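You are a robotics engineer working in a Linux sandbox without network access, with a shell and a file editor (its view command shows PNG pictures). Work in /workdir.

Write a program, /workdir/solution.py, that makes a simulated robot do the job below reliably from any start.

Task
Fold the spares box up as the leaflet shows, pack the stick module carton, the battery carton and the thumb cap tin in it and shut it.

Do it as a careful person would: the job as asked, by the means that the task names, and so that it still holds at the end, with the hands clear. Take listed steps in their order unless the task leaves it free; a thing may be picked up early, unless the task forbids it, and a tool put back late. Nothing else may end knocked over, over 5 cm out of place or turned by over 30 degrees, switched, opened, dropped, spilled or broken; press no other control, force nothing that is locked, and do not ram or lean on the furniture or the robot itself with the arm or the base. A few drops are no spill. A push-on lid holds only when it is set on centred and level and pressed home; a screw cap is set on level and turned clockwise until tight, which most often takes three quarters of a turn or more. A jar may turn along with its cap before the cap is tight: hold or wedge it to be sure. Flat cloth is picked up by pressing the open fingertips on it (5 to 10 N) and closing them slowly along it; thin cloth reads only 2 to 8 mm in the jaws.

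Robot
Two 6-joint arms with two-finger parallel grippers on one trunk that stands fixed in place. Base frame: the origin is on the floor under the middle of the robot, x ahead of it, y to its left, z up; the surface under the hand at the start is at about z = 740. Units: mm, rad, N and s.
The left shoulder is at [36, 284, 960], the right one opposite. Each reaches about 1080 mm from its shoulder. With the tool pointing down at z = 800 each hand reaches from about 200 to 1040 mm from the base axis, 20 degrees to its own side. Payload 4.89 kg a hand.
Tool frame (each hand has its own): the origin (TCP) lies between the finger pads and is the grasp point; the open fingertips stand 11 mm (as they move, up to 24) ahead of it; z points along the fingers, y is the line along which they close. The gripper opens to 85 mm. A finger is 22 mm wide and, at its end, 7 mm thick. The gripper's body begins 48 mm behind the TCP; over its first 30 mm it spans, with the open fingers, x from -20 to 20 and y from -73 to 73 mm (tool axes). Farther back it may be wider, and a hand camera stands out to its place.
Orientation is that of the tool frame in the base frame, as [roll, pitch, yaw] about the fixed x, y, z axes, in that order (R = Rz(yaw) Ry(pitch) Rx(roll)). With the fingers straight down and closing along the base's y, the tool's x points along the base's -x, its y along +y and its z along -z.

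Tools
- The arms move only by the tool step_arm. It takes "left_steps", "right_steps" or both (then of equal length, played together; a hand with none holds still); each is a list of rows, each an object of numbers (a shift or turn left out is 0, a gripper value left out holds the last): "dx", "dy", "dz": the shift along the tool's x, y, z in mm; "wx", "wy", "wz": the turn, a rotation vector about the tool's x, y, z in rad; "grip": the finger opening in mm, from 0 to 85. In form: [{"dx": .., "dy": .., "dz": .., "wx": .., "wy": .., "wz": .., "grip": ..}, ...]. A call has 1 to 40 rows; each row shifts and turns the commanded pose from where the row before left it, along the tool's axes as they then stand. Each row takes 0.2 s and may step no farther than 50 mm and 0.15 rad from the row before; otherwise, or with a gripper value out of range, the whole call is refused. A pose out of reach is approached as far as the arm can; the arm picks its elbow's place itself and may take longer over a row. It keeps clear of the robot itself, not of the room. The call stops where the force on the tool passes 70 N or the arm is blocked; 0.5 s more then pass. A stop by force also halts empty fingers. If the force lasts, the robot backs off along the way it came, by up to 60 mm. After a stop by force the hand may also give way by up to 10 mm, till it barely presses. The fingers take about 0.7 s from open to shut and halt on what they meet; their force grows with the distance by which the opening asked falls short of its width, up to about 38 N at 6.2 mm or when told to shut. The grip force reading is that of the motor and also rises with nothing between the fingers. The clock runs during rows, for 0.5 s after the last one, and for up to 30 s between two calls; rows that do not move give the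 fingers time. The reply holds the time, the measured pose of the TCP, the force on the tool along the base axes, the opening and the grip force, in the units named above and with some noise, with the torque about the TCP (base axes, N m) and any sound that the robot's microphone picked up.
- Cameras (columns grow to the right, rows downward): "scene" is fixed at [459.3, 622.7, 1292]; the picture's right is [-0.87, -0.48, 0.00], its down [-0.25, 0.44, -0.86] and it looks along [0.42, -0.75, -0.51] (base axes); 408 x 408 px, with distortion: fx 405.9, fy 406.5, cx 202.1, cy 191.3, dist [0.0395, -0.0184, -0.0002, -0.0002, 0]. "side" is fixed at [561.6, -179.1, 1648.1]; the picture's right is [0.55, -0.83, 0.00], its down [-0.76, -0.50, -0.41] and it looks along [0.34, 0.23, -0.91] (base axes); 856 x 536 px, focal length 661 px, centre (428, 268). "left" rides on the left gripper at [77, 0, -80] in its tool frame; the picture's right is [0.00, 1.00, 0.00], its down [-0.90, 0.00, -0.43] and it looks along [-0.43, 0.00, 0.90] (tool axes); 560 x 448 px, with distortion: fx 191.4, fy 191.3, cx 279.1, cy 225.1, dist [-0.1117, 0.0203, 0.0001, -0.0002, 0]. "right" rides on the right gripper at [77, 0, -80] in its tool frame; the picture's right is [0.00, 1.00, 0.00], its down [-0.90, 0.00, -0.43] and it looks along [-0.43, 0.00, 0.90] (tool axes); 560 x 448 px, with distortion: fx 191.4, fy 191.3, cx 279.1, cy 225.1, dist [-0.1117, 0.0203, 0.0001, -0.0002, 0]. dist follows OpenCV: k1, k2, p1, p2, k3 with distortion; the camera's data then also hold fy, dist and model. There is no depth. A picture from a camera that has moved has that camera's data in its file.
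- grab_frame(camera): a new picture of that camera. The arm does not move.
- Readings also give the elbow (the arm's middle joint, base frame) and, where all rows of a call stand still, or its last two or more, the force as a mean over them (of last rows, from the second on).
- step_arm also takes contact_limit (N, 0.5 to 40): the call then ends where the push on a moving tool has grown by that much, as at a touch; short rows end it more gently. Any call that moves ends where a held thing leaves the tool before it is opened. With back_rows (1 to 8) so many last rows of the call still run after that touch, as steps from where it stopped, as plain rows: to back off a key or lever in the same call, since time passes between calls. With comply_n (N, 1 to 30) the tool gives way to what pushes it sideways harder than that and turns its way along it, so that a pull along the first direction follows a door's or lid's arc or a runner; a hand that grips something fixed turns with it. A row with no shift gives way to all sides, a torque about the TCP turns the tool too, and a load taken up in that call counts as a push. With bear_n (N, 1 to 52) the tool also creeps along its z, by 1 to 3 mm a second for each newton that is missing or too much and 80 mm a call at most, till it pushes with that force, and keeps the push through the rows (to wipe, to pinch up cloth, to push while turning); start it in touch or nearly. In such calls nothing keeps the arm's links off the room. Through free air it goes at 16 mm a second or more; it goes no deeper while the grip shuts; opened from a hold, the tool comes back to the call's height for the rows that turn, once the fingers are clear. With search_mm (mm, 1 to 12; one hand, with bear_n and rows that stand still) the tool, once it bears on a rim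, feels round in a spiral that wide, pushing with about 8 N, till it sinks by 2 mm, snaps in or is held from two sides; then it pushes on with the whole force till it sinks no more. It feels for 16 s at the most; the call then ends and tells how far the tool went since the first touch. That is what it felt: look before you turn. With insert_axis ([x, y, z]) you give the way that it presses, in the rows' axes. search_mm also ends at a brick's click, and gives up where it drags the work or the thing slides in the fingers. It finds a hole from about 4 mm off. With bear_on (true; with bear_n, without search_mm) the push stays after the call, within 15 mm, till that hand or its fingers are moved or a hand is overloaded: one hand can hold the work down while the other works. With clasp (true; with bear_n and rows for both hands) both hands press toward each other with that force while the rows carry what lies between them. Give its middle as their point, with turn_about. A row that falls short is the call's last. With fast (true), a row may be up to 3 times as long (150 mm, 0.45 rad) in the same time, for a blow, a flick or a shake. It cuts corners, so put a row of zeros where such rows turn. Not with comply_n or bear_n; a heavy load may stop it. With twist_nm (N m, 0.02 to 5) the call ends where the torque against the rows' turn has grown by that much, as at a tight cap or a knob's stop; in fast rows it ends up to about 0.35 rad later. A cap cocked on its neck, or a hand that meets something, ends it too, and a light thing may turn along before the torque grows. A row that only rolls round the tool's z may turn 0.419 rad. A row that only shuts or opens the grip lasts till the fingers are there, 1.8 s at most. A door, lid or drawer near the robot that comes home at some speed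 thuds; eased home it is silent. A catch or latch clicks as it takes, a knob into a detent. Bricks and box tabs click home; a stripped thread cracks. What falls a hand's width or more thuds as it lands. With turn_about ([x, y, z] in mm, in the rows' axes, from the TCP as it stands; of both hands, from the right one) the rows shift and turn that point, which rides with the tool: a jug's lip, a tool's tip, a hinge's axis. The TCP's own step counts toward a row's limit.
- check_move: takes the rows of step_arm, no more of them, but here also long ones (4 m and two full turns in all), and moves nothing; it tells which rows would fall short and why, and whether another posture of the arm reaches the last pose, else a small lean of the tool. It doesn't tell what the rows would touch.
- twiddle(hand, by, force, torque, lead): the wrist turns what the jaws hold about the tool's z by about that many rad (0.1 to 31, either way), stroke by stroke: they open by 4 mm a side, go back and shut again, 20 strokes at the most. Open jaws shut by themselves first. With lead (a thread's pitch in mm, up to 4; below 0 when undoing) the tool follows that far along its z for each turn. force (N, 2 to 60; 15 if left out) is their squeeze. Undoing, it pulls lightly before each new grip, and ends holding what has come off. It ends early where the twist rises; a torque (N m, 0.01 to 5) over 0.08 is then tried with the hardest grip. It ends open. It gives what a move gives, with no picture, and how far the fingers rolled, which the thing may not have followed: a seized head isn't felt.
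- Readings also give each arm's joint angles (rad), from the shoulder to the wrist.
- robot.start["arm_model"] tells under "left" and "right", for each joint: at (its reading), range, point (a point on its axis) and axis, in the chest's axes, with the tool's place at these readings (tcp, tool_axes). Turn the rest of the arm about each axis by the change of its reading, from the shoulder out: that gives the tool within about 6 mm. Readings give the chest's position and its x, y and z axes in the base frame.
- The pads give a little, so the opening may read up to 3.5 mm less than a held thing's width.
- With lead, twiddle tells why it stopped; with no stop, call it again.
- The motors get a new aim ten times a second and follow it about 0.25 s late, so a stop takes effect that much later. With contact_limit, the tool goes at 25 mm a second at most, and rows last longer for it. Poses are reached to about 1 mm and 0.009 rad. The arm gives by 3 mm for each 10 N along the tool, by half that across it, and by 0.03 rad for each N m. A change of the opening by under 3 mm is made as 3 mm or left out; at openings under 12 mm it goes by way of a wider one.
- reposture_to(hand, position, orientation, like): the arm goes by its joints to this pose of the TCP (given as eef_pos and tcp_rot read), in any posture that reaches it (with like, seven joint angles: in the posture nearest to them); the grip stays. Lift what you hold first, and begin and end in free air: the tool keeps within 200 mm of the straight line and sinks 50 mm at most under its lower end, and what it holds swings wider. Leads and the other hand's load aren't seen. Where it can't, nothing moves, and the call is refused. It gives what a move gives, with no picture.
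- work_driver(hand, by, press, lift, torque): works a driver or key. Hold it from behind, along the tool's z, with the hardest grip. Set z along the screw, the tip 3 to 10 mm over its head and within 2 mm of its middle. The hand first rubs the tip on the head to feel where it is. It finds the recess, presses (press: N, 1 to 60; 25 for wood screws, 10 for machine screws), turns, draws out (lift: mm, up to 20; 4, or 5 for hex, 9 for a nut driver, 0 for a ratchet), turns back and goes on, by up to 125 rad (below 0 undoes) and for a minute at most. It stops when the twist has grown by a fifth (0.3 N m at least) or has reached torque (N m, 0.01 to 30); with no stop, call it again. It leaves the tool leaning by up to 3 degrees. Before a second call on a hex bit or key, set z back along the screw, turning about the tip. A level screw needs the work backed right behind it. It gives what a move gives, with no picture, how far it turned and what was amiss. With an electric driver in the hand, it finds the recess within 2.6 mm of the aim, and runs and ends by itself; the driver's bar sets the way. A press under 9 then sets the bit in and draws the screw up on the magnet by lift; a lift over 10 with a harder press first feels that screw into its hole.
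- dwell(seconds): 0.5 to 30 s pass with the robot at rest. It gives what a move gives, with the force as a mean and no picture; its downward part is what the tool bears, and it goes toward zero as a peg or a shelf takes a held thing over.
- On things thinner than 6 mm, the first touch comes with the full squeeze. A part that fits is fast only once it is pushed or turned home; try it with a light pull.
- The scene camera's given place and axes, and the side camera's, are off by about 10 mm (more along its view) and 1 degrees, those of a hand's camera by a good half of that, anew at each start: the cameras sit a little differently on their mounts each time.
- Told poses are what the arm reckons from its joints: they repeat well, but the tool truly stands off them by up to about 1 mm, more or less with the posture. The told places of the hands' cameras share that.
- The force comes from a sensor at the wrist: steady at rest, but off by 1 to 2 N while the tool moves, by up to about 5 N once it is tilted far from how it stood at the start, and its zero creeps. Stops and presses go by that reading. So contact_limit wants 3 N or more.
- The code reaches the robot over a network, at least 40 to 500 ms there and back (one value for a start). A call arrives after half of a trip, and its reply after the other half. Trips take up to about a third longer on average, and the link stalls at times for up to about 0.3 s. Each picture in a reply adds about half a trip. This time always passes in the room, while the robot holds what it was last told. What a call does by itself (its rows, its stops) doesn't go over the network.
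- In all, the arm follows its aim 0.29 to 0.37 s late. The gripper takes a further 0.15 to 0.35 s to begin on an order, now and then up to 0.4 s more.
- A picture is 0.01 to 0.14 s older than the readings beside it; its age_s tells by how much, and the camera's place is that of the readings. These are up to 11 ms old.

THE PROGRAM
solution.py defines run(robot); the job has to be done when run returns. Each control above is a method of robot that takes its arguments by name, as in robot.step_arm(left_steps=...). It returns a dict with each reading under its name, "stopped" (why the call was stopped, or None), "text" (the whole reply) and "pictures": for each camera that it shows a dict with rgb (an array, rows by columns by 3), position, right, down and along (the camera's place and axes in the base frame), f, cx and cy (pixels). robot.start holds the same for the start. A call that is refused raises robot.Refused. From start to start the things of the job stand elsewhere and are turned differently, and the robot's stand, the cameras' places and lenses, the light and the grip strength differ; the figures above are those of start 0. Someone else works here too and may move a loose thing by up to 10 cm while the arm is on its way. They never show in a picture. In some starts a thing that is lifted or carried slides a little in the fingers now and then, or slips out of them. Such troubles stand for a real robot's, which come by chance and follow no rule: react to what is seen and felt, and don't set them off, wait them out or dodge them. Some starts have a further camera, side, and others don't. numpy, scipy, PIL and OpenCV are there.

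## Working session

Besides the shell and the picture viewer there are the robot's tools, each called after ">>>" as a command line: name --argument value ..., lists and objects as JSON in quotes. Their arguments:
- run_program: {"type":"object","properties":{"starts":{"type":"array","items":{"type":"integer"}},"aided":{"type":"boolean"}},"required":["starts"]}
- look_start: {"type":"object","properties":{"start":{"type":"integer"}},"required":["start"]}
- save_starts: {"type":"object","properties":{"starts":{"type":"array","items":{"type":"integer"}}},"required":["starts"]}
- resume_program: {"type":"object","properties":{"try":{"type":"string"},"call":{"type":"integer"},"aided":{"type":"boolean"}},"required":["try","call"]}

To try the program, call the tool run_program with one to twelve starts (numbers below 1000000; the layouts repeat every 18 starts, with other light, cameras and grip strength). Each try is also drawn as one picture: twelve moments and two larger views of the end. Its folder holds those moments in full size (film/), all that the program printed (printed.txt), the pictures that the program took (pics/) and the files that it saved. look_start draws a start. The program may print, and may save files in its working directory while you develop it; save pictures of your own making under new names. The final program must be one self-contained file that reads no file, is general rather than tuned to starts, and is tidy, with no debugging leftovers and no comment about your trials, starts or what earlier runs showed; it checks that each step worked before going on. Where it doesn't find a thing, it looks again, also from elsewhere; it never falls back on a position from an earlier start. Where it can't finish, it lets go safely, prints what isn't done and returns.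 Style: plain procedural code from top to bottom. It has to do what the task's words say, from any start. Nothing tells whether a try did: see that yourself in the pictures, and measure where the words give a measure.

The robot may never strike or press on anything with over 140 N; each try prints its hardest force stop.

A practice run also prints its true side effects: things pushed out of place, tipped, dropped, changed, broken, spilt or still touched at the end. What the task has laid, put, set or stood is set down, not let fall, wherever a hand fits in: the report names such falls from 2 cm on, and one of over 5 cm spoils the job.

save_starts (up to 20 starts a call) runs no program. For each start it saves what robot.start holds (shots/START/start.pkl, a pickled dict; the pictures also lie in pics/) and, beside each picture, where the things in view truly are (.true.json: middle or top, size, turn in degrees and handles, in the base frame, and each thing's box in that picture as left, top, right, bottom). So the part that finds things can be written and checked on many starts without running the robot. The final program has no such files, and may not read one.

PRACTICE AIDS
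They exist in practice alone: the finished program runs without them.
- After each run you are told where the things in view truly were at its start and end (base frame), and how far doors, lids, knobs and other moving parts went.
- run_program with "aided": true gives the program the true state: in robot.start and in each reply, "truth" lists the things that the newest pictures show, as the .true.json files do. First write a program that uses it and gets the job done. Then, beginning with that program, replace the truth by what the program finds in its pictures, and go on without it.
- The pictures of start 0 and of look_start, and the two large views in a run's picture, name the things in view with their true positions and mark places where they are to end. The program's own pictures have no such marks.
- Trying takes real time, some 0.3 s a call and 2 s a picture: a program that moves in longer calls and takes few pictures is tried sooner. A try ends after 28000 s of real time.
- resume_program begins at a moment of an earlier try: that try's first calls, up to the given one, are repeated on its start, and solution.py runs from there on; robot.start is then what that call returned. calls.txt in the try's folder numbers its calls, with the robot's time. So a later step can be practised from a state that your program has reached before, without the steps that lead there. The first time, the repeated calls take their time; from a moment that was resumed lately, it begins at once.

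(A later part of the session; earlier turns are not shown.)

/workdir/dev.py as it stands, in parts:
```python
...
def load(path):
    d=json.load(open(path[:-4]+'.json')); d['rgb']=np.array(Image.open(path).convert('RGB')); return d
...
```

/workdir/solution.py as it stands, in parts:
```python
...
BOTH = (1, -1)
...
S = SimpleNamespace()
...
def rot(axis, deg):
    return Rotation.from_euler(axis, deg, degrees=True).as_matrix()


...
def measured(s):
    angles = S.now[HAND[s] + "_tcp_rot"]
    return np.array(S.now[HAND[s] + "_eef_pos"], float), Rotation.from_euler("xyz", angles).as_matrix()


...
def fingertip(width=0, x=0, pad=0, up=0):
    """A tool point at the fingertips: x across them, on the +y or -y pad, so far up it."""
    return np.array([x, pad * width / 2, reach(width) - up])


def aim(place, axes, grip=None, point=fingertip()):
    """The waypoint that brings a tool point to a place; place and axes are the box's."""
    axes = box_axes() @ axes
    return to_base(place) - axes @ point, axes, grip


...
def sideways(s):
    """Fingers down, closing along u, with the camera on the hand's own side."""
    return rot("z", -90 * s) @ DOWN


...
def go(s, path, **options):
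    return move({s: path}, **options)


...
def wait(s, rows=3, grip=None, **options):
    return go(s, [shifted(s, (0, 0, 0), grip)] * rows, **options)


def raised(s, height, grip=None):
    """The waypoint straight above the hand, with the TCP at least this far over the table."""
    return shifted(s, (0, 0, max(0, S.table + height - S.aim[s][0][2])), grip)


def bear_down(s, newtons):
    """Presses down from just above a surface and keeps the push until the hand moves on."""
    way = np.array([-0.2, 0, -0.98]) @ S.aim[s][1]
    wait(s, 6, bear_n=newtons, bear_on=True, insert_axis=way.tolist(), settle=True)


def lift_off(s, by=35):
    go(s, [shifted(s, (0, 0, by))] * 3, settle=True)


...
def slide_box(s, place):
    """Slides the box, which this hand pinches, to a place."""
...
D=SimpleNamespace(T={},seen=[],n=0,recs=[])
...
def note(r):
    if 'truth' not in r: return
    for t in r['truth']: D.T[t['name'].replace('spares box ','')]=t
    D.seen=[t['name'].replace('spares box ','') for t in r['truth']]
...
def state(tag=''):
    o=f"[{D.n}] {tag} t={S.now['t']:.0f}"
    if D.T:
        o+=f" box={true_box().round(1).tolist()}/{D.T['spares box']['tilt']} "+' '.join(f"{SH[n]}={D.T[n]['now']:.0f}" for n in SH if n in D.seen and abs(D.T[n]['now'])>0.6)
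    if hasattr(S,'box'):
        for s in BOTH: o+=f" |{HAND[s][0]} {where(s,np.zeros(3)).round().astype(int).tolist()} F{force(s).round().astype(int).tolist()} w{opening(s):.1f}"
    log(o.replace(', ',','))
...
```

>>> run_program --starts '[0,7,16]' --aided true

```text
start 0: the program ran to its end; ended at 1388 s after 609 calls; force stops 0; side effects: none; picture: runs/053_start0/film.png
truly, at the start (base frame, mm): spares box middle [751.0, 23.0, 741.0], turned -108.0 degrees; stick module carton middle [963.0, 133.0, 750.0], turned -105.0 degrees; spares box inside top [753.0, 22.0, 743.0], turned -108.0 degrees; battery carton middle [943.0, 207.0, 749.0], turned -95.0 degrees; thumb cap tin middle [1022.0, -175.0, 750.0], turned -63.0 degrees; spares box right side middle [718.0, -81.0, 741.0], turned to 0.0 degrees (shut 90.0, open 0.0); spares box inner wall middle [624.0, 63.0, 741.0], turned to -0.0 degrees (shut 90.0, open 0.0); spares box right front ear middle [637.0, -55.0, 741.0], turned to -0.0 degrees (shut 90.0, open 0.0); spares box left front ear middle [702.0, 151.0, 741.0], turned to -0.0 degrees (shut 90.0, open 0.0); spares box wall top middle [648.0, 55.0, 741.0], turned to -0.0 degrees (shut 90.0, open 0.0); spares box right back ear middle [797.0, -105.0, 741.0], turned to 0.0 degrees (shut 90.0, open 0.0); spares box front wall middle [672.0, 48.0, 741.0], turned to -0.0 degrees (shut 90.0, open 0.0); spares box right lid wing middle [878.0, -120.0, 741.0], turned to 0.0 degrees (shut 90.0, open 0.0); spares box left side middle [784.0, 126.0, 741.0], turned to 0.0 degrees (shut 90.0, open 0.0); spares box back wall middle [830.0, -2.0, 741.0], turned to -0.0 degrees (shut 90.0, open 0.0); spares box lid middle [905.0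, -26.0, 741.0], turned to -0.0 degrees (shut 90.0, open 0.0)
truly, at the end (base frame, mm): spares box middle [713.0, 10.0, 741.0], turned 0.0 degrees; stick module carton middle [664.0, 16.0, 753.0], turned -90.0 degrees; spares box inside top [713.0, 11.0, 743.0], turned 0.0 degrees; battery carton middle [710.0, 17.0, 752.0], turned -90.0 degrees; thumb cap tin middle [760.0, 18.0, 753.0], turned 28.0 degrees; spares box wall top middle [713.0, -49.0, 784.0], turned to 92.2 degrees (shut 90.0, open 0.0); spares box front wall middle [713.0, -52.0, 763.0], turned to 89.3 degrees (shut 90.0, open 0.0); spares box inner wall middle [713.0, -45.0, 763.0], turned to 86.8 degrees (shut 90.0, open 0.0); spares box lid flap middle [713.0, -40.0, 767.0], turned to 86.4 degrees (shut 90.0, open 0.0); spares box right front ear middle [772.0, -49.0, 763.0], turned to 89.5 degrees (shut 90.0, open 0.0); spares box left front ear middle [653.0, -49.0, 763.0], turned to 89.5 degrees (shut 90.0, open 0.0); spares box back wall middle [713.0, 72.0, 763.0], turned to 87.0 degrees (shut 90.0, open 0.0); spares box left back ear middle [651.0, 68.0, 763.0], turned to 89.3 degrees (shut 90.0, open 0.0); spares box right back ear middle [775.0, 68.0, 763.0], turned to 89.3 degrees (shut 90.0, open 0.0); spares box lid middle [713.0, 17.0, 784.0], turned to 93.0 degrees (shut 90.0, open 0.0); spares box left lid wing middle [632.0, 14.0, 769.0], turned to 94.4 degrees (shut 90.0, open 0.0)
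truly, parts that move: spares box right side turns from 90 (shut) to 0 (open) degrees: 0 at the start, -0.1 to 146.1 on the way, 90 at the end; spares box inner wall turns from 90 (shut) to 0 (open) degrees: -0 at the start, -0 to 113.4 on the way, 86.8 at the end; spares box right front ear turns from 90 (shut) to 0 (open) degrees: -0 at the start, -27.9 to 154.6 on the way, 89.5 at the end; spares box left front ear turns from 90 (shut) to 0 (open) degrees: -0 at the start, -27.9 to 153.9 on the way, 89.5 at the end; spares box wall top turns from 90 (shut) to 0 (open) degrees: -0 at the start, -0 to 94.2 on the way, 92.2 at the end; spares box right back ear turns from 90 (shut) to 0 (open) degrees: 0 at the start, -27.9 to 151.5 on the way, 89.3 at the end; spares box front wall turns from 90 (shut) to 0 (open) degrees: -0 at the start, -1.8 to 90.8 on the way, 89.3 at the end; spares box right lid wing turns from 90 (shut) to 0 (open) degrees: 0 at the start, 0 to 159.1 on the way, 88.9 at the end
Trouble with the step 'lock the front wall': the front wall's tabs are not locked
Trouble with the step 'lock the front wall': the front wall's tabs are not locked
The box is folded, packed and shut.

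start 7: the program ran to its end; ended at 1099 s after 463 calls; force stops 0; side effects: none; picture: runs/053_start7/film.png
truly, at the start (base frame, mm): spares box middle [774.0, -35.0, 741.0], turned -82.0 degrees; stick module carton middle [837.0, 244.0, 750.0], turned -94.0 degrees; spares box inside top [776.0, -34.0, 743.0], turned -82.0 degrees; battery carton middle [959.0, 176.0, 749.0], turned -59.0 degrees; thumb cap tin middle [937.0, -183.0, 750.0], turned -109.0 degrees; spares box right front ear middle [704.0, -153.0, 741.0], turned to -0.0 degrees (shut 90.0, open 0.0); spares box right side middle [789.0, -142.0, 741.0], turned to 0.0 degrees (shut 90.0, open 0.0); spares box right back ear middle [870.0, -131.0, 741.0], turned to 0.0 degrees (shut 90.0, open 0.0); spares box wall top middle [667.0, -49.0, 741.0], turned to -0.0 degrees (shut 90.0, open 0.0); spares box front wall middle [692.0, -46.0, 741.0], turned to -0.0 degrees (shut 90.0, open 0.0); spares box inner wall middle [643.0, -52.0, 741.0], turned to 0.0 degrees (shut 90.0, open 0.0); blue lead middle [808.0, 414.0, 742.0]; polishing cloth middle [883.0, -466.0, 762.0], its own corners [[820.0, -409.0, 746.0], [797.0, -496.0, 743.0], [939.0, -435.0, 745.0], [926.0, -403.0, 748.0]], 26% lying open; spares box left front ear middle [675.0, 61.0, 741.0], turned to -0.0 degrees (shut 90.0, open 0.0); spares box left side middle [760.0, 73.0, 741.0], turned to 0.0 degrees (shut 90.0, open 0.0); spares box back wall middle [857.0, -24.0, 741.0], turned to -0.0 degrees (shut 90.0, open 0.0)
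truly, at the end (base frame, mm): spares box middle [638.0, 25.0, 742.0], turned -91.0 degrees; stick module carton middle [837.0, 244.0, 750.0], turned -94.0 degrees; spares box inside top [639.0, 25.0, 743.0], turned -91.0 degrees; battery carton middle [747.0, 235.0, 749.0], turned -59.0 degrees; thumb cap tin middle [835.0, -167.0, 750.0], turned -109.0 degrees; spares box right side middle [636.0, -64.0, 763.0], turned to 84.0 degrees (shut 90.0, open 0.0); spares box right back ear middle [695.0, -40.0, 765.0], turned to 90.0 degrees (shut 90.0, open 0.0); spares box left front ear middle [580.0, 88.0, 766.0], turned to 88.0 degrees (shut 90.0, open 0.0); spares box right lid wing middle [800.0, -76.0, 742.0], turned to 0.1 degrees (shut 90.0, open 0.0); spares box left side middle [639.0, 114.0, 763.0], turned to 84.3 degrees (shut 90.0, open 0.0); spares box right front ear middle [578.0, -36.0, 766.0], turned to 89.4 degrees (shut 90.0, open 0.0); spares box inner wall middle [566.0, 26.0, 795.0], turned to 34.9 degrees (shut 90.0, open 0.0); spares box wall top middle [549.0, 27.0, 778.0], turned to 55.1 degrees (shut 90.0, open 0.0); spares box front wall middle [562.0, 26.0, 758.0], turned to 49.2 degrees (shut 90.0, open 0.0); spares box back wall middle [721.0, 24.0, 742.0], turned to 0.0 degrees (shut 90.0, open 0.0); spares box left back ear middle [698.0, 88.0, 765.0], turned to 87.4 degrees (shut 90.0, open 0.0)
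truly, parts that move: spares box right front ear turns from 90 (shut) to 0 (open) degrees: -0 at the start, -25.7 to 154.3 on the way, 89.4 at the end; spares box right side turns from 90 (shut) to 0 (open) degrees: 0 at the start, 0 to 145.3 on the way, 84 at the end; spares box right back ear turns from 90 (shut) to 0 (open) degrees: 0 at the start, -25.7 to 154.4 on the way, 90 at the end; spares box wall top turns from 90 (shut) to 0 (open) degrees: -0 at the start, -0 to 98.2 on the way, 55.1 at the end; spares box front wall turns from 90 (shut) to 0 (open) degrees: -0 at the start, -1.8 to 91.4 on the way, 49.2 at the end; spares box inner wall turns from 90 (shut) to 0 (open) degrees: 0 at the start, 0 to 62.9 on the way, 34.9 at the end; spares box left front ear turns from 90 (shut) to 0 (open) degrees: -0 at the start, -27.9 to 153.6 on the way, 88 at the end; spares box left side turns from 90 (shut) to 0 (open) degrees: 0 at the start, -0.1 to 146.5 on the way, 84.3 at the end
Trouble with the step 'fold in the ears': the right back ear does not stay in
Trouble with the step 'fold in the ears': something is in the way of the left hand
Trouble with the step 'lock the front wall': the front wall's tabs are not locked
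Trouble with the step 'lock the front wall': the front wall's tabs are not locked
Trouble with the step 'lock the front wall': the front wall's tabs are not locked
Trouble with the step 'lock the front wall': the front wall's tabs are not locked
Not done: lock the front wall, fold the lid's wings, raise the back wall, pack the cartons and the tin, shut the lid

start 16: the program ran to its end; ended at 1094 s after 531 calls; force stops 0; side effects: none; picture: runs/053_start16/film.png
truly, at the start (base frame, mm): spares box middle [734.0, 189.0, 741.0], turned -108.0 degrees; stick module carton middle [883.0, 330.0, 750.0], turned -106.0 degrees; spares box inside top [736.0, 189.0, 743.0], turned -108.0 degrees; battery carton middle [1022.0, 226.0, 749.0], turned -92.0 degrees; thumb cap tin middle [951.0, -4.0, 750.0], turned -83.0 degrees; spares box left front ear middle [686.0, 318.0, 741.0], turned to -0.0 degrees (shut 90.0, open 0.0); blue lead middle [808.0, 514.0, 742.0]; spares box inner wall middle [608.0, 230.0, 741.0], turned to -0.0 degrees (shut 90.0, open 0.0); spares box wall top middle [631.0, 222.0, 741.0], turned to -0.0 degrees (shut 90.0, open 0.0); spares box right side middle [701.0, 86.0, 741.0], turned to 0.0 degrees (shut 90.0, open 0.0); spares box left side middle [767.0, 292.0, 741.0], turned to 0.0 degrees (shut 90.0, open 0.0); spares box right front ear middle [620.0, 113.0, 741.0], turned to -0.0 degrees (shut 90.0, open 0.0); spares box front wall middle [655.0, 215.0, 741.0], turned to -0.0 degrees (shut 90.0, open 0.0); spares box right back ear middle [779.0, 61.0, 741.0], turned to 0.0 degrees (shut 90.0, open 0.0)
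truly, at the end (base frame, mm): spares box middle [712.0, 108.0, 741.0], turned 0.0 degrees; stick module carton middle [663.0, 114.0, 753.0], turned -91.0 degrees; spares box inside top [712.0, 109.0, 743.0], turned 0.0 degrees; battery carton middle [710.0, 116.0, 752.0], turned -91.0 degrees; thumb cap tin middle [759.0, 115.0, 753.0], turned 17.0 degrees; spares box wall top middle [712.0, 49.0, 784.0], turned to 92.8 degrees (shut 90.0, open 0.0); spares box front wall middle [712.0, 46.0, 763.0], turned to 89.3 degrees (shut 90.0, open 0.0); spares box lid flap middle [712.0, 57.0, 767.0], turned to 86.3 degrees (shut 90.0, open 0.0); spares box inner wall middle [712.0, 53.0, 763.0], turned to 86.3 degrees (shut 90.0, open 0.0); spares box right front ear middle [771.0, 49.0, 763.0], turned to 89.5 degrees (shut 90.0, open 0.0); spares box left front ear middle [652.0, 49.0, 763.0], turned to 89.5 degrees (shut 90.0, open 0.0); spares box back wall middle [712.0, 170.0, 763.0], turned to 87.0 degrees (shut 90.0, open 0.0); spares box right back ear middle [774.0, 166.0, 763.0], turned to 89.3 degrees (shut 90.0, open 0.0); spares box left back ear middle [650.0, 166.0, 763.0], turned to 89.3 degrees (shut 90.0, open 0.0); spares box lid middle [712.0, 115.0, 784.0], turned to 93.0 degrees (shut 90.0, open 0.0); spares box right lid wing middle [794.0, 112.0, 769.0], turned to 90.4 degrees (shut 90.0, open 0.0)
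truly, parts that move: spares box left front ear turns from 90 (shut) to 0 (open) degrees: -0 at the start, -27.9 to 153.4 on the way, 89.5 at the end; spares box inner wall turns from 90 (shut) to 0 (open) degrees: -0 at the start, -0 to 114.9 on the way, 86.3 at the end; spares box wall top turns from 90 (shut) to 0 (open) degrees: -0 at the start, -0 to 95.1 on the way, 92.8 at the end; spares box right side turns from 90 (shut) to 0 (open) degrees: 0 at the start, -0.1 to 145.5 on the way, 89.6 at the end; spares box left side turns from 90 (shut) to 0 (open) degrees: 0 at the start, 0 to 146.4 on the way, 89.6 at the end; spares box right front ear turns from 90 (shut) to 0 (open) degrees: -0 at the start, -26.1 to 153.8 on the way, 89.5 at the end; spares box front wall turns from 90 (shut) to 0 (open) degrees: -0 at the start, -1.8 to 90.7 on the way, 89.3 at the end; spares box right back ear turns from 90 (shut) to 0 (open) degrees: 0 at the start, -26.1 to 151.2 on the way, 89.3 at the end
Trouble with the step 'lock the front wall': the front wall's tabs are not locked
The box is folded, packed and shut.
```

```bash
cd /workdir; cut -c1-230 runs/053_start7/log.txt | grep -v "items" | head -70
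```

```text
[18] calib True table=740.0 box=[774.2 -34.4   8.3] err=[-0.1  0.3  0.6] c=[0.3, 0.29, 0.31, 0.24, 0.27, 0.28] m=[[-2.5, 3.4, 2.0, 0.1, -0.0, -0.7], [-0.7, -2.9, -5.7, 0.4, 0.4, -1.3]]
[24] calib True table=741.1 box=[774.2 -34.4   8.3] err=[-0.   0.2  0.5] c=[0.3, 0.29, 0.31, 0.24, 0.27, 0.28] m=[[-2.5, 3.9, 0.9, 0.1, -0.0, -0.7], [-0.7, -2.5, -6.7, 0.4, 0.4, -1.3]]
[24] == find the blank True t=78 edges 599,293
[26] see-1 ok=True c=0.27 2.5s box=[773.7,-34.5,8.3] 
[31] see-1 ok=True c=0.32 0.3s box=[646.0,16.6,-0.2] 
[36] see-1 ok=True c=0.31 0.3s box=[635.7,23.1,-0.1] 
[55] set_down[0]->True t=143 box=[636.6,23.2,-1.0]/0 Lbe=1 Rbe=1 |l [93,202,84] F[1,0,0] w68.0 |r [162,-229,240] F[-1,0,0] w0.0
[70] set_down[0]->True t=169 box=[636.8,23.2,-0.8]/0 Lbe=1 Rbe=1 |l [93,230,110] F[1,0,0] w76.0 |r [200,-190,89] F[0,0,-1] w60.8
[80] see1 ok=True c=0.37 0.4s box=[637.5,22.8,0.0] 
[96] see1 ok=True c=0.36 0.8s box=[638.2,21.6,0.0] Ls=82 Lfe=-11 Lbe=-10
[104] see-1 ok=True c=0.33 0.4s box=[636.4,22.2,-0.3] 
[120] see-1 ok=True c=0.32 0.7s box=[636.9,24.0,-0.4] Rs=82 Rfe=-9 Rbe=-9
[123] == fold up the sides True t=282
[125] see-1 ok=True c=0.29 0.4s box=[636.1,23.6,-0.2] 
[138] see1 ok=True c=0.36 0.5s box=[637.0,23.1,-0.2] 
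[146] see1 ok=True c=0.36 0.5s box=[637.3,23.6,-0.4] Lfe=90
[154] see1 ok=True c=0.35 0.5s box=[637.2,23.8,-0.3] Lbe=87
[162] see-1 ok=True c=0.30 0.5s box=[635.3,24.0,-0.6] 
[170] see-1 ok=True c=0.32 0.6s box=[635.1,24.0,-0.7] Rfe=90
[178] see-1 ok=True c=0.31 0.5s box=[635.3,23.8,-0.5] Rbe=-8 !Rbe -8/88
[186] see-1 ok=True c=0.31 0.5s box=[635.3,23.8,-0.5] Rbe=-7 !Rbe -7/90
[194] see-1 ok=True c=0.30 0.6s box=[635.6,23.7,-0.3] Rbe=-7 !Rbe -7/90
[194] PRINT Trouble with the step 'fold in the ears': the right back ear does not stay in
[199] let_go[] t=469 box=[633.4,26.2,-1.0]/0 Ls=80 Rs=80 Lfe=90 Rfe=90 Lbe=88 Rbe=90 fw=-1 |l [4,230,194] F[-1,1,-1] w0.0 |r [56,-230,209] F[0,0,0] w56.0
[202] see1 ok=True c=0.35 3.7s box=[635.3,26.5,-0.3] Ls=79 Rs=77 Lfe=89 Rfe=91 Lbe=88 Rbe=86 fw=-0 wt=-0 iw=-0 bw=0 lid=0 Lw=3 Rw=0 tk=0 ERR [2.0,0.2,0.7]
[202] see-1 ok=True c=0.30 3.6s box=[632.2,24.7,-0.2] Ls=78 Rs=79 Lfe=88 Rfe=90 Lbe=83 Rbe=91 fw=-0 wt=-0 iw=-0 bw=-0 lid=-0 Lw=3 Rw=3 tk=0 ERR [-1.1,-1.5,0.8]
[204] see-1 ok=True c=0.28 2.6s box=[633.5,26.8,-0.3] 
[217] see1 ok=True c=0.34 0.5s box=[634.7,26.5,-0.3] 
[222] PRINT Trouble with the step 'fold in the ears': something is in the way of the left hand
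[226] let_go[] t=535 box=[632.6,26.4,-1.1]/0 Ls=80 Rs=80 Lfe=90 Rfe=90 Lbe=88 Rbe=90 fw=-1 |l [2,231,209] F[0,0,-1] w0.0 |r [0,-230,210] F[0,0,2] w0.0
[229] see1 ok=True c=0.35 3.8s box=[634.4,26.2,-0.5] Ls=79 Rs=76 Lfe=89 Rfe=90 Lbe=88 Rbe=91 fw=-0 wt=-0 iw=-0 bw=-0 lid=-0 Lw=3 Rw=0 tk=0 ERR [1.8,-0.0,0.5]
[229] see-1 ok=True c=0.30 3.8s box=[631.6,24.7,-0.4] Ls=78 Rs=79 Lfe=88 Rfe=90 Lbe=83 Rbe=91 fw=-0 wt=-0 iw=-0 bw=-0 lid=-0 Lw=3 Rw=6 tk=0 ERR [-0.9,-1.6,0.7]
[231] see-1 ok=True c=0.28 2.5s box=[632.7,26.8,-0.5] 
[244] see1 ok=True c=0.33 0.5s box=[633.9,26.4,-0.4] 
[252] see-1 ok=True c=0.29 0.5s box=[632.5,26.3,-0.6] 
[255] == fold in the ears True t=606
[257] see-1 ok=True c=0.28 0.4s box=[631.6,27.2,-0.6] 
[270] see-1 ok=True c=0.26 2.7s box=[631.6,26.6,-0.5] 
[285] roll_front[1] t=688 box=[630.2,25.8,0.0]/0 Ls=84 Rs=91 Lfe=89 Rfe=90 Lbe=88 Rbe=90 fw=51 wt=56 iw=35 |l [-26,22,98] F[-1,1,-2] w0.0 |r [16,-48,12] F[-7,-5,52] w86.8
   [292] > stopped in row 3 (left hand): the held thing left the tool; the commanded pose is now the measured one
   [296] > stopped in row 4 (left hand): the held thing left the tool; the commanded pose is now the measured one
[299] pinch_front[1]->False t=714 box=[632.0,26.2,-0.8]/0 Ls=90 Rs=91 Lfe=90 Rfe=90 Lbe=88 Rbe=90 fw=88 wt=96 iw=62 |l [-54,45,41] F[9,1,5] w19.6 |r [17,-48,12] F[-5,-4,51] w86.8
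   [303] > stopped in row 3 (right hand): the held thing left the tool; the commanded pose is now the measured one
[307] see-1 ok=True c=0.31 0.7s box=[630.1,31.0,-0.5] fw=55 wt=37 iw=53 !wt 37/56 !iw 53/35
[307] PRINT Trouble with the step 'lock the front wall': the front wall's tabs are not locked
[313] let_go[] t=747 box=[630.6,31.2,-1.0]/0 Ls=84 Rs=84 Lfe=88 Rfe=90 Lbe=88 Rbe=90 fw=51 wt=56 iw=35 |l [-103,229,211] F[0,1,-1] w80.3 |r [57,-230,210] F[0,0,0] w85.2
[316] see1 ok=True c=0.38 3.7s box=[631.8,31.1,-0.5] Ls=83 Rs=82 Lfe=89 Rfe=90 Lbe=88 Rbe=90 fw=58 wt=24 iw=62 bw=0 lid=-0 Lw=5 Rw=0 tk=3 !iw 62/35
[316] see-1 ok=True c=0.33 4.1s box=[628.8,30.3,-0.5] Ls=82 Rs=82 Lfe=89 Rfe=90 Lbe=87 Rbe=90 fw=58 wt=24 iw=63 bw=-0 lid=-0 Lw=3 Rw=0 tk=3 ERR [-1.8,-1.0,0.5] !iw 63/35
[318] see-1 ok=True c=0.34 0.5s box=[630.4,31.5,-0.5]  !wt 26/56 !iw 64/35
[322] grip_side[-1] t=773 box=[630.2,29.8,-0.8]/0 Ls=84 Rs=89 Lfe=88 Rfe=90 Lbe=88 Rbe=90 fw=51 wt=56 iw=35 |l [87,176,230] F[0,1,-1] w0.0 |r [-15,-89,53] F[0,0,1] w3.2
[327] see-1 ok=True c=0.32 0.4s box=[634.9,21.3,0.4]  !wt 26/56 !iw 63/35
[340] see-1 ok=True c=0.34 0.4s box=[634.6,20.9,0.5]  !fw 58/51 !wt 26/56 !iw 61/35
[352] pinch_front[1]->False t=837 box=[637.6,20.8,-1.0]/0 Ls=90 Rs=92 Lfe=88 Rfe=90 Lbe=88 Rbe=90 fw=63 wt=59 iw=62 |l [-58,46,43] F[0,1,0] w46.8 |r [17,-47,12] F[-3,-5,52] w86.8
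   [356] > stopped in row 3 (right hand): the held thing left the tool; the commanded pose is now the measured one
[360] see-1 ok=True c=0.32 0.7s box=[635.7,27.4,-1.2] fw=56 wt=24 iw=62 !fw 56/49 !wt 24/55 !iw 62/35
[360] PRINT Trouble with the step 'lock the front wall': the front wall's tabs are not locked
[366] let_go[] t=870 box=[636.0,27.8,-1.9]/0 Ls=84 Rs=84 Lfe=88 Rfe=90 Lbe=88 Rbe=90 fw=49 wt=55 iw=35 |l [-137,227,211] F[2,-1,0] w80.3 |r [59,-229,210] F[-1,0,0] w84.8
[369] see1 ok=True c=0.37 3.7s box=[637.2,27.6,-1.2] Ls=83 Rs=82 Lfe=86 Rfe=89 Lbe=88 Rbe=91 fw=56 wt=24 iw=63 bw=0 lid=0 Lw=3 Rw=0 tk=-0 !iw 63/35
[369] see-1 ok=True c=0.32 3.8s box=[634.3,27.1,-1.3] Ls=83 Rs=82 Lfe=90 Rfe=88 Lbe=88 Rbe=6 fw=57 wt=23 iw=63 bw=0 lid=0 Lw=0 Rw=0 tk=-0 ERR [-1.7,-0.7,0.7] !Rbe 6/90 !iw 63/35
[371] see-1 ok=True c=0.35 0.4s box=[636.0,28.1,-1.2]  !Rbe 4/90 !wt 24/55 !iw 63/35
[384] see-1 ok=True c=0.32 0.5s box=[636.0,27.5,-1.2]  !Rbe 5/90 !fw 56/49 !wt 24/55 !iw 62/35
[396] pinch_front[1]->False t=944 box=[638.4,27.4,-2.3]/0 Ls=90 Rs=92 Lfe=88 Rfe=89 Lbe=87 Rbe=90 fw=65 wt=62 iw=59 |l [-58,46,43] F[-1,0,0] w46.8 |r [18,-48,12] F[-5,-2,53] w86.8
   [400] > stopped in row 3 (right hand): the held thing left the tool; the commanded pose is now the measured one
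[404] see-1 ok=True c=0.32 0.7s box=[636.4,33.3,-2.3] fw=58 wt=25 iw=62 !Rbe 4/90 !fw 58/50 !wt 25/56 !iw 62/35
[404] PRINT Trouble with the step 'lock the front wall': the front wall's tabs are not locked
[410] let_go[] t=976 box=[637.2,33.6,-2.9]/0 Ls=84 Rs=84 Lfe=88 Rfe=89 Lbe=87 Rbe=90 fw=50 wt=56 iw=35 |l [-140,224,211] F[2,0,0] w80.0 |r [61,-228,210] F[-1,0,1] w85.2
[413] see1 ok=True c=0.37 3.8s box=[638.1,33.6,-2.3] Ls=83 Rs=82 Lfe=88 Rfe=90 Lbe=88 Rbe=90 fw=57 wt=24 iw=63 bw=0 lid=0 Lw=5 Rw=3 tk=-0 !iw 63/35
[413] see-1 ok=True c=0.32 3.6s box=[635.2,32.7,-2.3] Ls=82 Rs=82 Lfe=89 Rfe=89 Lbe=87 Rbe=90 fw=58 wt=24 iw=63 bw=0 lid=0 Lw=3 Rw=10 tk=-0 ERR [-1.8,-0.8,0.4] !iw 63/35 !Rw 10/0
[415] see-1 ok=True c=0.34 0.5s box=[636.7,33.6,-2.3]  !wt 25/56 !iw 64/35 !Rw 8/0
[419] grip_side[-1] t=1002 box=[636.6,30.4,-2.5]/0 Ls=84 Rs=90 Lfe=88 Rfe=89 Lbe=87 Rbe=90 fw=50 wt=56 iw=35 |l [75,178,231] F[0,1,-2] w0.0 |r [-16,-90,53] F[0,0,1] w2.9
```

```bash
cd /workdir && for s in 0 16; do echo; echo START $s; grep -n "calib\|==\|roll_front\|pinch_front\|press_tabs\|ERR\| !\|ok=False\|heard" runs/053_start$s/log.txt | sed 's/[LR][fb]e=[0-9]* //g' | cut -c1-210 | head -44; done
```

```text
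START 0
1:[18] calib True table=740.0 box=[751.   22.8 -17.3] err=[0.1 0.2 0.2] c=[0.35, 0.34, 0.35, 0.33, 0.32, 0.34] m=[[-4.3, 0.8, 4.4, -0.1, 0.7, -0.1], [5.9, 2.9, 2.9, 0.7, 0.4, -0.4]]
2:[24] calib True table=740.0 box=[751.   22.8 -17.3] err=[0.  0.2 0.2] c=[0.35, 0.34, 0.35, 0.33, 0.32, 0.34] m=[[-4.3, 0.8, 4.4, -0.1, 0.7, -0.1], [5.9, 2.9, 2.8, 0.7, 0.4, -0.4]]
3:[24] == find the blank True t=81 edges 599,293
27:[163] == fold up the sides True t=354
41:[231] == fold in the ears True t=512
46:[261] roll_front[1] t=596 box=[635.6,23.4,-0.8]/0 Ls=85 Rs=92 fw=51 wt=42 iw=59 |l [-27,21,99] F[0,0,-2] w0.0 |r [18,-48,15] F[-4,-3,52] w81.9
48:[270] pinch_front[1]->False t=617 box=[637.6,23.8,-1.7]/0 Ls=90 Rs=92 fw=64 wt=24 iw=99 |l [-58,45,42] F[-2,2,1] w42.4 |r [19,-48,15] F[-2,-3,51] w81.9
54:[287] see-1 ok=True c=0.39 3.9s box=[634.5,27.7,-1.7] Ls=82 Rs=84 fw=48 wt=40 iw=58 bw=0 lid=0 Lw=3 Rw=9 tk=0 !Rw 9/-0
55:[289] see-1 ok=True c=0.38 0.5s box=[634.8,28.7,-1.8]  !Rw 8/-0
60:[316] pinch_front[1]->False t=736 box=[638.8,29.4,-3.3]/0 Ls=90 Rs=92 fw=64 wt=28 iw=96 |l [-56,46,42] F[-4,2,1] w42.8 |r [19,-48,15] F[-3,-6,52] w81.7
66:[333] see-1 ok=True c=0.39 3.7s box=[635.1,34.1,-3.9] Ls=83 Rs=84 fw=49 wt=40 iw=59 bw=0 lid=0 Lw=3 Rw=8 tk=0 !Rw 8/-0
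67:[335] see-1 ok=True c=0.38 0.5s box=[636.2,35.2,-4.0]  !Rw 8/-0
69:[344] see-1 ok=True c=0.39 0.5s box=[636.5,21.0,0.1]  !Rw 8/-0
74:[376] pinch_front[1]->True t=873 box=[637.4,21.2,-0.2]/0 Ls=88 Rs=92 fw=90 wt=68 iw=112 |l [-58,45,37] F[5,-1,4] w9.2 |r [18,-48,15] F[-4,-4,52] w81.7
76:   [384] > heard: click, click
77:[389] press_tabs_home[-1] t=905 box=[686.0,25.4,0.2]/0 Ls=90 Rs=90 fw=89 wt=93 iw=86 |l [-59,160,111] F[0,0,0] w30.0 |r [-64,-160,111] F[0,0,0] w0.0
78:[391] see-1 ok=True c=0.39 0.6s box=[685.8,24.1,0.6] fw=91 wt=91 iw=87 !Rw 7/-0
79:[391] == lock the front wall True t=909
80:[393] see-1 ok=True c=0.39 0.4s box=[685.6,24.6,0.4]  !Rw 6/-0
85:[415] see1 ok=True c=0.42 0.4s box=[637.0,24.3,-0.1]  ERR [0.2,1.5,-0.1]
89:[458] == fold the lid's wings True t=1055
101:[518] see-1 ok=True c=0.42 1.2s box=[633.9,22.9,0.4] bw=34 lid=10 tk=84 !tk 84/49
102:[518] == raise the back wall True t=1177
117:[574] == pack the cartons and the tin True t=1294
118:[578] see-1 ok=True c=0.39 0.4s box=[634.3,23.6,0.4]  !tk 82/49
120:[586] see-1 ok=True c=0.40 0.4s box=[712.9,12.6,90.2]  !tk 80/49
124:[605] == shut the lid True t=1376

START 16
1:[18] calib True table=740.0 box=[734.1 188.6 -18.4] err=[ 0.2 -0.4 -0.2] c=[0.3, 0.31, 0.32, 0.36, 0.35, 0.36] m=[[-0.9, -0.5, 3.3, 0.2, 0.1, 0.7], [4.7, -2.2, -2.7, 0.0, 0.4, 1.5]]
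2:[23] calib True table=741.1 box=[734.1 188.6 -18.4] err=[ 0.2 -0.4 -0.3] c=[0.3, 0.31, 0.32, 0.36, 0.35, 0.36] m=[[-0.9, 0.0, 2.3, 0.2, 0.1, 0.7], [4.7, -1.7, -3.7, 0.0, 0.4, 1.5]]
3:[23] == find the blank True t=75 edges 598,390
19:[124] == fold up the sides True t=260
28:[179] see-1 ok=True c=0.35 0.6s box=[633.2,122.8,-0.8] !Ls 88/81
29:[182] == fold in the ears True t=393
34:[212] roll_front[1] t=467 box=[632.4,122.2,-0.2]/0 Ls=84 Rs=92 fw=51 wt=41 iw=59 |l [-27,22,98] F[0,1,-1] w0.0 |r [16,-48,12] F[-4,-2,50] w85.6
36:[226] pinch_front[1]->True t=491 box=[633.4,122.2,-1.0]/0 Ls=88 Rs=92 fw=90 wt=69 iw=111 |l [-58,45,36] F[1,0,4] w9.2 |r [17,-48,12] F[-3,-2,49] w86.1
38:[239] press_tabs_home[-1] t=521 box=[688.8,120.2,-0.0]/0 Ls=84 Rs=84 fw=52 wt=41 iw=66 |l [-60,160,110] F[0,0,0] w30.0 |r [-63,-161,110] F[0,0,0] w0.0
42:[249] see1 ok=True c=0.32 3.6s box=[688.2,119.3,-0.4] Ls=83 Rs=83 Lbe=-3 fw=52 wt=45 iw=64 bw=-0 lid=-0 Lw=11 Rw=10 tk=3 !Lfe 103/88 !Rfe 105/89 !Lbe -3/88
43:[249] see-1 ok=True c=0.42 3.7s box=[689.9,119.4,-0.5] Ls=82 Rs=83 fw=52 wt=45 iw=63 bw=-0 lid=0 Lw=0 Rw=6 tk=-0 !Lfe 103/88 !Rfe 101/89
44:   [250] ! hand gap 0.9
45:[251] see-1 ok=True c=0.39 0.4s box=[688.8,120.3,-0.5]  !Lfe 103/88 !Rfe 101/89
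46:   [252] ! hand gap 0.9
48:[260] see-1 ok=True c=0.38 0.4s box=[636.7,117.6,-1.0]  !Lfe 103/88 !Rfe 101/89 !Rw 7/0
51:[273] see-1 ok=True c=0.42 0.4s box=[636.7,118.3,-1.1]  !Lfe 100/88 !Rfe 98/89
54:[293] pinch_front[1]->True t=631 box=[637.4,117.8,-1.0]/0 Ls=88 Rs=92 fw=90 wt=65 iw=114 |l [-58,45,37] F[2,0,6] w9.2 |r [18,-48,14] F[-4,-5,50] w83.7
56:   [300] > heard: click, click
57:[306] press_tabs_home[-1] t=659 box=[686.6,121.4,0.4]/0 Ls=90 Rs=91 fw=89 wt=94 iw=86 |l [-59,159,109] F[0,0,0] w30.0 |r [-63,-160,110] F[-1,-1,0] w0.0
58:[308] see-1 ok=True c=0.40 0.6s box=[686.8,121.3,-0.3] fw=90 wt=91 iw=86 !Lfe 98/90 !Rfe 97/90 !Rw 7/0
59:[308] == lock the front wall True t=663
60:[310] see-1 ok=True c=0.40 0.4s box=[686.4,120.9,-0.4]  !Lfe 98/90 !Rfe 97/90
62:[319] see-1 ok=True c=0.42 0.4s box=[635.2,119.8,-0.3]  !Lfe 97/90 !Rfe 97/90
65:[332] see1 ok=True c=0.37 0.4s box=[635.0,120.1,-0.1]  !Rfe 97/90
66:[348] see1 ok=True c=0.36 0.5s box=[634.8,120.1,0.0] Lw=90 !Rfe 97/90
67:[356] see-1 ok=True c=0.41 0.5s box=[634.0,121.8,-0.5]  ERR [1.0,1.5,-0.5] !Lfe 97/90
68:[373] see-1 ok=True c=0.42 0.5s box=[634.0,121.6,-0.4] Rw=92 !Lfe 97/90
69:[376] == fold the lid's wings True t=793
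70:[378] see-1 ok=True c=0.41 0.4s box=[632.1,119.7,-0.4]  !Rfe 96/90
73:[391] see1 ok=True c=0.38 0.4s box=[632.5,120.2,-0.0]  !Rfe 96/90
75:[420] see-1 ok=True c=0.43 1.3s box=[634.8,122.2,-0.3] bw=34 lid=11 tk=84 ERR [1.7,1.4,-0.3] !Lfe 97/90 !tk 84/50
76:[420] == raise the back wall True t=883
82:[444] see1 ok=True c=0.43 0.5s box=[632.6,119.4,-0.3]  !Lfe 99/90 !Rfe 96/90
86:[461] see1 ok=True c=0.43 0.5s box=[633.9,119.9,-0.4]  !Lfe 96/90 !Rfe 98/90
93:[489] see-1 ok=True c=0.45 0.5s box=[634.0,121.3,-0.2]  !Lfe 96/90 !Rfe 99/90
96:[496] == pack the cartons and the tin True t=1010
97:[500] see-1 ok=True c=0.38 0.5s box=[634.1,119.7,-0.2]  !Rfe 99/90 !tk 75/50
99:[508] see-1 ok=True c=0.36 0.5s box=[712.4,112.2,89.6]  ERR [1.2,1.9,-0.4] !Rfe 100/90 !tk 73/50
102:[527] see-1 ok=True c=0.51 1.9s box=[711.9,108.2,89.4] bw=93 lid=88 !Rfe 100/90
103:[527] == shut the lid True t=1085
```

```bash
cd /workdir && sed -n 226,240p runs/053_start16/calls.txt | tr '\n' ';'; cat > src/dev_r.py <<'E'

def restore(robot,path):
    vars(S).update(pickle.load(open(path,'rb'))); S.robot=robot; S.now=robot.start; note(robot.start); D.n=0
def run(robot):
    restore(robot,'/workdir/runs/053_start16/S_0182.pkl'); S.aim={s:measured(s) for s in BOTH}
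    r=pickle.load(open('/workdir/runs/053_start16/look_0197.pkl','rb')) if False else None
    S.box=np.array(BOX); state('begin')
    lift_off(-1, 60); state('brace off')
    go(-1, [aim((20, -160, 85), sideways(-1))])
    slide_box(1, S.work + (52, 0, 0)); state('slid '+str(S.box))
    s=-1
    axes, edge = rot("x", -15 * s) @ sideways(s), fingertip(x=11)
    go(s, [raised(s, 110, 0), aim((-57, 52 * s, 85), axes, 0, edge), aim((-57, 52 * s, 52), axes, 0, edge)]); state('over')
    bear_down(s, 30); state('30')
    wait(-s, 5, 30); state('open')
    bear_down(s, 46); state('46')
E
grep "see" runs/053_start16/log.txt | sed -n 14,18p; cat > L5 <<'E'
#!/bin/bash
/workdir/L | sed 's/[LR]be=[0-9]* //g;s/box=//; s/ w0.0//g; s/ t=[0-9]*//' | cut -c1-200
E
chmod +x L5; head -3 runs/053_start16/solution.py >/dev/null; ls runs/053_start16/S_*
```

```text
226 491.4 s step_arm;227 492.9 s step_arm;228 494.8 s step_arm;229 498.3 s step_arm;230 501.3 s step_arm;231 503.4 s step_arm;232 505.3 s step_arm;233 508.2 s step_arm;234 510.1 s step_arm;235 512.7 s dwell;236 515.1 s step_arm;237 516.4 s step_arm;238 518.9 s step_arm;239 520.8 s step_arm;240 524.9 s step_arm;[179] see-1 ok=True c=0.35 0.6s box=[633.2,122.8,-0.8] Rbe=88 !Ls 88/81
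[184] see-1 ok=True c=0.36 0.5s box=[632.7,122.4,-0.8] 
[197] see-1 ok=True c=0.35 0.5s box=[632.8,122.5,-0.7] 
[241] see-1 ok=True c=0.36 0.6s box=[689.0,120.4,-0.6] fw=53 wt=44 iw=63
[249] see1 ok=True c=0.32 3.6s box=[688.2,119.3,-0.4] Ls=83 Rs=83 Lfe=103 Rfe=105 Lbe=-3 Rbe=83 fw=52 wt=45 iw=64 bw=-0 lid=-0 Lw=11 Rw=10 tk=3 !Lfe 103/88 !Rfe 105/89 !Lbe -3/88
runs/053_start16/S_0023.pkl
runs/053_start16/S_0124.pkl
runs/053_start16/S_0182.pkl
runs/053_start16/S_0308.pkl
runs/053_start16/S_0376.pkl
runs/053_start16/S_0420.pkl
runs/053_start16/S_0496.pkl
runs/053_start16/S_0527.pkl
```

```bash
cd /workdir && sed -i '/look_0197/d; s/np.array(BOX)/np.array([632.8,122.5,-0.7])/' src/dev_r.py && cat > mkd <<'E'
#!/bin/bash
cd /workdir; ./mk a_head b_move c_vision c_items d_fold e_pack f_run dev_truth dev_log "$@"
E
chmod +x mkd; ./mkd dev_r; sed -n 222,226p runs/053_start16/calls.txt | tr '\n' ';'
```

```text
222 486.1 s step_arm;223 487.4 s step_arm;224 488.6 s step_arm;225 490.1 s step_arm;226 491.4 s step_arm;
```

>>> resume_program --try "053_start16" --call 226 --aided true

```text
start 16: the program ran to its end; ended at 510 s after 8 calls; force stops 0; side effects: spares box roll is still touched; picture: runs/054_start16/film.png
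truly, at the start (base frame, mm): spares box middle [734.0, 189.0, 741.0], turned -108.0 degrees; stick module carton middle [883.0, 330.0, 750.0], turned -106.0 degrees; spares box inside top [736.0, 189.0, 743.0], turned -108.0 degrees; battery carton middle [1022.0, 226.0, 749.0], turned -92.0 degrees; thumb cap tin middle [951.0, -4.0, 750.0], turned -83.0 degrees; spares box left front ear middle [686.0, 318.0, 741.0], turned to -0.0 degrees (shut 90.0, open 0.0); blue lead middle [808.0, 514.0, 742.0]; spares box inner wall middle [608.0, 230.0, 741.0], turned to -0.0 degrees (shut 90.0, open 0.0); spares box wall top middle [631.0, 222.0, 741.0], turned to -0.0 degrees (shut 90.0, open 0.0); spares box right side middle [701.0, 86.0, 741.0], turned to 0.0 degrees (shut 90.0, open 0.0); spares box left side middle [767.0, 292.0, 741.0], turned to 0.0 degrees (shut 90.0, open 0.0); spares box right front ear middle [620.0, 113.0, 741.0], turned to -0.0 degrees (shut 90.0, open 0.0); spares box front wall middle [655.0, 215.0, 741.0], turned to -0.0 degrees (shut 90.0, open 0.0); spares box right back ear middle [779.0, 61.0, 741.0], turned to 0.0 degrees (shut 90.0, open 0.0)
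truly, at the end (base frame, mm): spares box middle [686.0, 121.0, 743.0], turned -90.0 degrees; stick module carton middle [883.0, 330.0, 750.0], turned -106.0 degrees; spares box inside top [688.0, 121.0, 745.0], turned -90.0 degrees; battery carton middle [774.0, 324.0, 749.0], turned -93.0 degrees; thumb cap tin middle [834.0, -71.0, 750.0], turned -83.0 degrees; spares box left front ear middle [627.0, 180.0, 763.0], turned to 89.5 degrees (shut 90.0, open 0.0); spares box wall top middle [626.0, 121.0, 784.0], turned to 95.1 degrees (shut 90.0, open 0.0); spares box inner wall middle [630.0, 121.0, 763.0], turned to 85.2 degrees (shut 90.0, open 0.0); spares box front wall middle [623.0, 121.0, 763.0], turned to 89.4 degrees (shut 90.0, open 0.0); spares box right front ear middle [627.0, 61.0, 763.0], turned to 89.6 degrees (shut 90.0, open 0.0); spares box left side middle [685.0, 207.0, 765.0], turned to 89.8 degrees (shut 90.0, open 0.0); spares box right side middle [685.0, 34.0, 765.0], turned to 90.3 degrees (shut 90.0, open 0.0); spares box left back ear middle [745.0, 183.0, 767.0], turned to 87.6 degrees (shut 90.0, open 0.0); spares box right back ear middle [744.0, 58.0, 767.0], turned to 87.6 degrees (shut 90.0, open 0.0); spares box back wall middle [769.0, 120.0, 746.0], turned to -0.5 degrees (shut 90.0, open 0.0); spares box lid middle [847.0, 120.0, 748.0], turned to -0.0 degrees (shut 90.0, open 0.0)
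truly, parts that move: spares box left front ear turns from 90 (shut) to 0 (open) degrees: -0 at the start, -27.9 to 153.4 on the way, 89.5 at the end; spares box inner wall turns from 90 (shut) to 0 (open) degrees: -0 at the start, -0 to 111.5 on the way, 85.2 at the end; spares box wall top turns from 90 (shut) to 0 (open) degrees: -0 at the start, -0 to 95.1 on the way, 95.1 at the end; spares box right side turns from 90 (shut) to 0 (open) degrees: 0 at the start, -0.1 to 145.5 on the way, 90.3 at the end; spares box left side turns from 90 (shut) to 0 (open) degrees: 0 at the start, 0 to 146.4 on the way, 89.8 at the end; spares box right front ear turns from 90 (shut) to 0 (open) degrees: -0 at the start, -26.1 to 153.8 on the way, 89.6 at the end; spares box front wall turns from 90 (shut) to 0 (open) degrees: -0 at the start, -1.8 to 90.7 on the way, 89.4 at the end; spares box right back ear turns from 90 (shut) to 0 (open) degrees: 0 at the start, -26.1 to 151.2 on the way, 87.6 at the end
```

```bash
cd /workdir && ./L5
```

```text
[0] begin [633.4,122.2,-1.0]/0 Ls=88 Rs=92 Lfe=90 Rfe=90 fw=90 wt=69 iw=111 |l [-58,45,36] F[1,0,4] w9.2 |r [17,-48,12] F[-3,-2,49] w86.1
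   [1] > stopped in row 3 (right hand): the held thing left the tool; the commanded pose is now the measured one
[2] brace off [633.4,122.6,-0.8]/0 Ls=88 Rs=92 Lfe=90 Rfe=90 fw=90 wt=69 iw=111 |l [-58,45,36] F[0,0,1] w9.2 |r [16,-48,72] F[-1,-1,1] w75.9
[4] slid [687. 120.  -0.] [686.4,120.2,-0.2]/0 Ls=88 Rs=92 Lfe=90 Rfe=90 fw=90 wt=69 iw=111 |l [-59,45,37] F[0,0,-1] w9.2 |r [-35,-158,109] F[0,0,1] w75.9
[5] over [686.4,120.2,-0.2]/0 Ls=88 Rs=92 Lfe=90 Rfe=90 fw=90 wt=69 iw=112 |l [-59,45,37] F[0,1,0] w9.2 |r [-57,-47,78] F[0,-1,1]
[6] 30 [686.2,120.4,-0.2]/0 Ls=88 Rs=92 Lfe=90 Rfe=90 fw=90 wt=69 iw=111 |l [-59,46,36] F[0,2,-4] w9.2 |r [-57,-47,72] F[0,-4,30]
[7] open [686.0,120.4,-0.2]/1 Ls=88 Rs=92 Lfe=90 Rfe=90 fw=90 wt=73 iw=106 |l [-59,46,36] F[0,0,0] w30.0 |r [-58,-47,72] F[1,-3,29]
   [8] > heard: click, click
[8] 46 [685.8,120.6,-0.2]/2 Ls=90 Rs=90 Lfe=90 Rfe=90 fw=89 wt=95 iw=85 |l [-59,46,36] F[0,0,0] w30.0 |r [-59,-47,69] F[2,-4,46]
```

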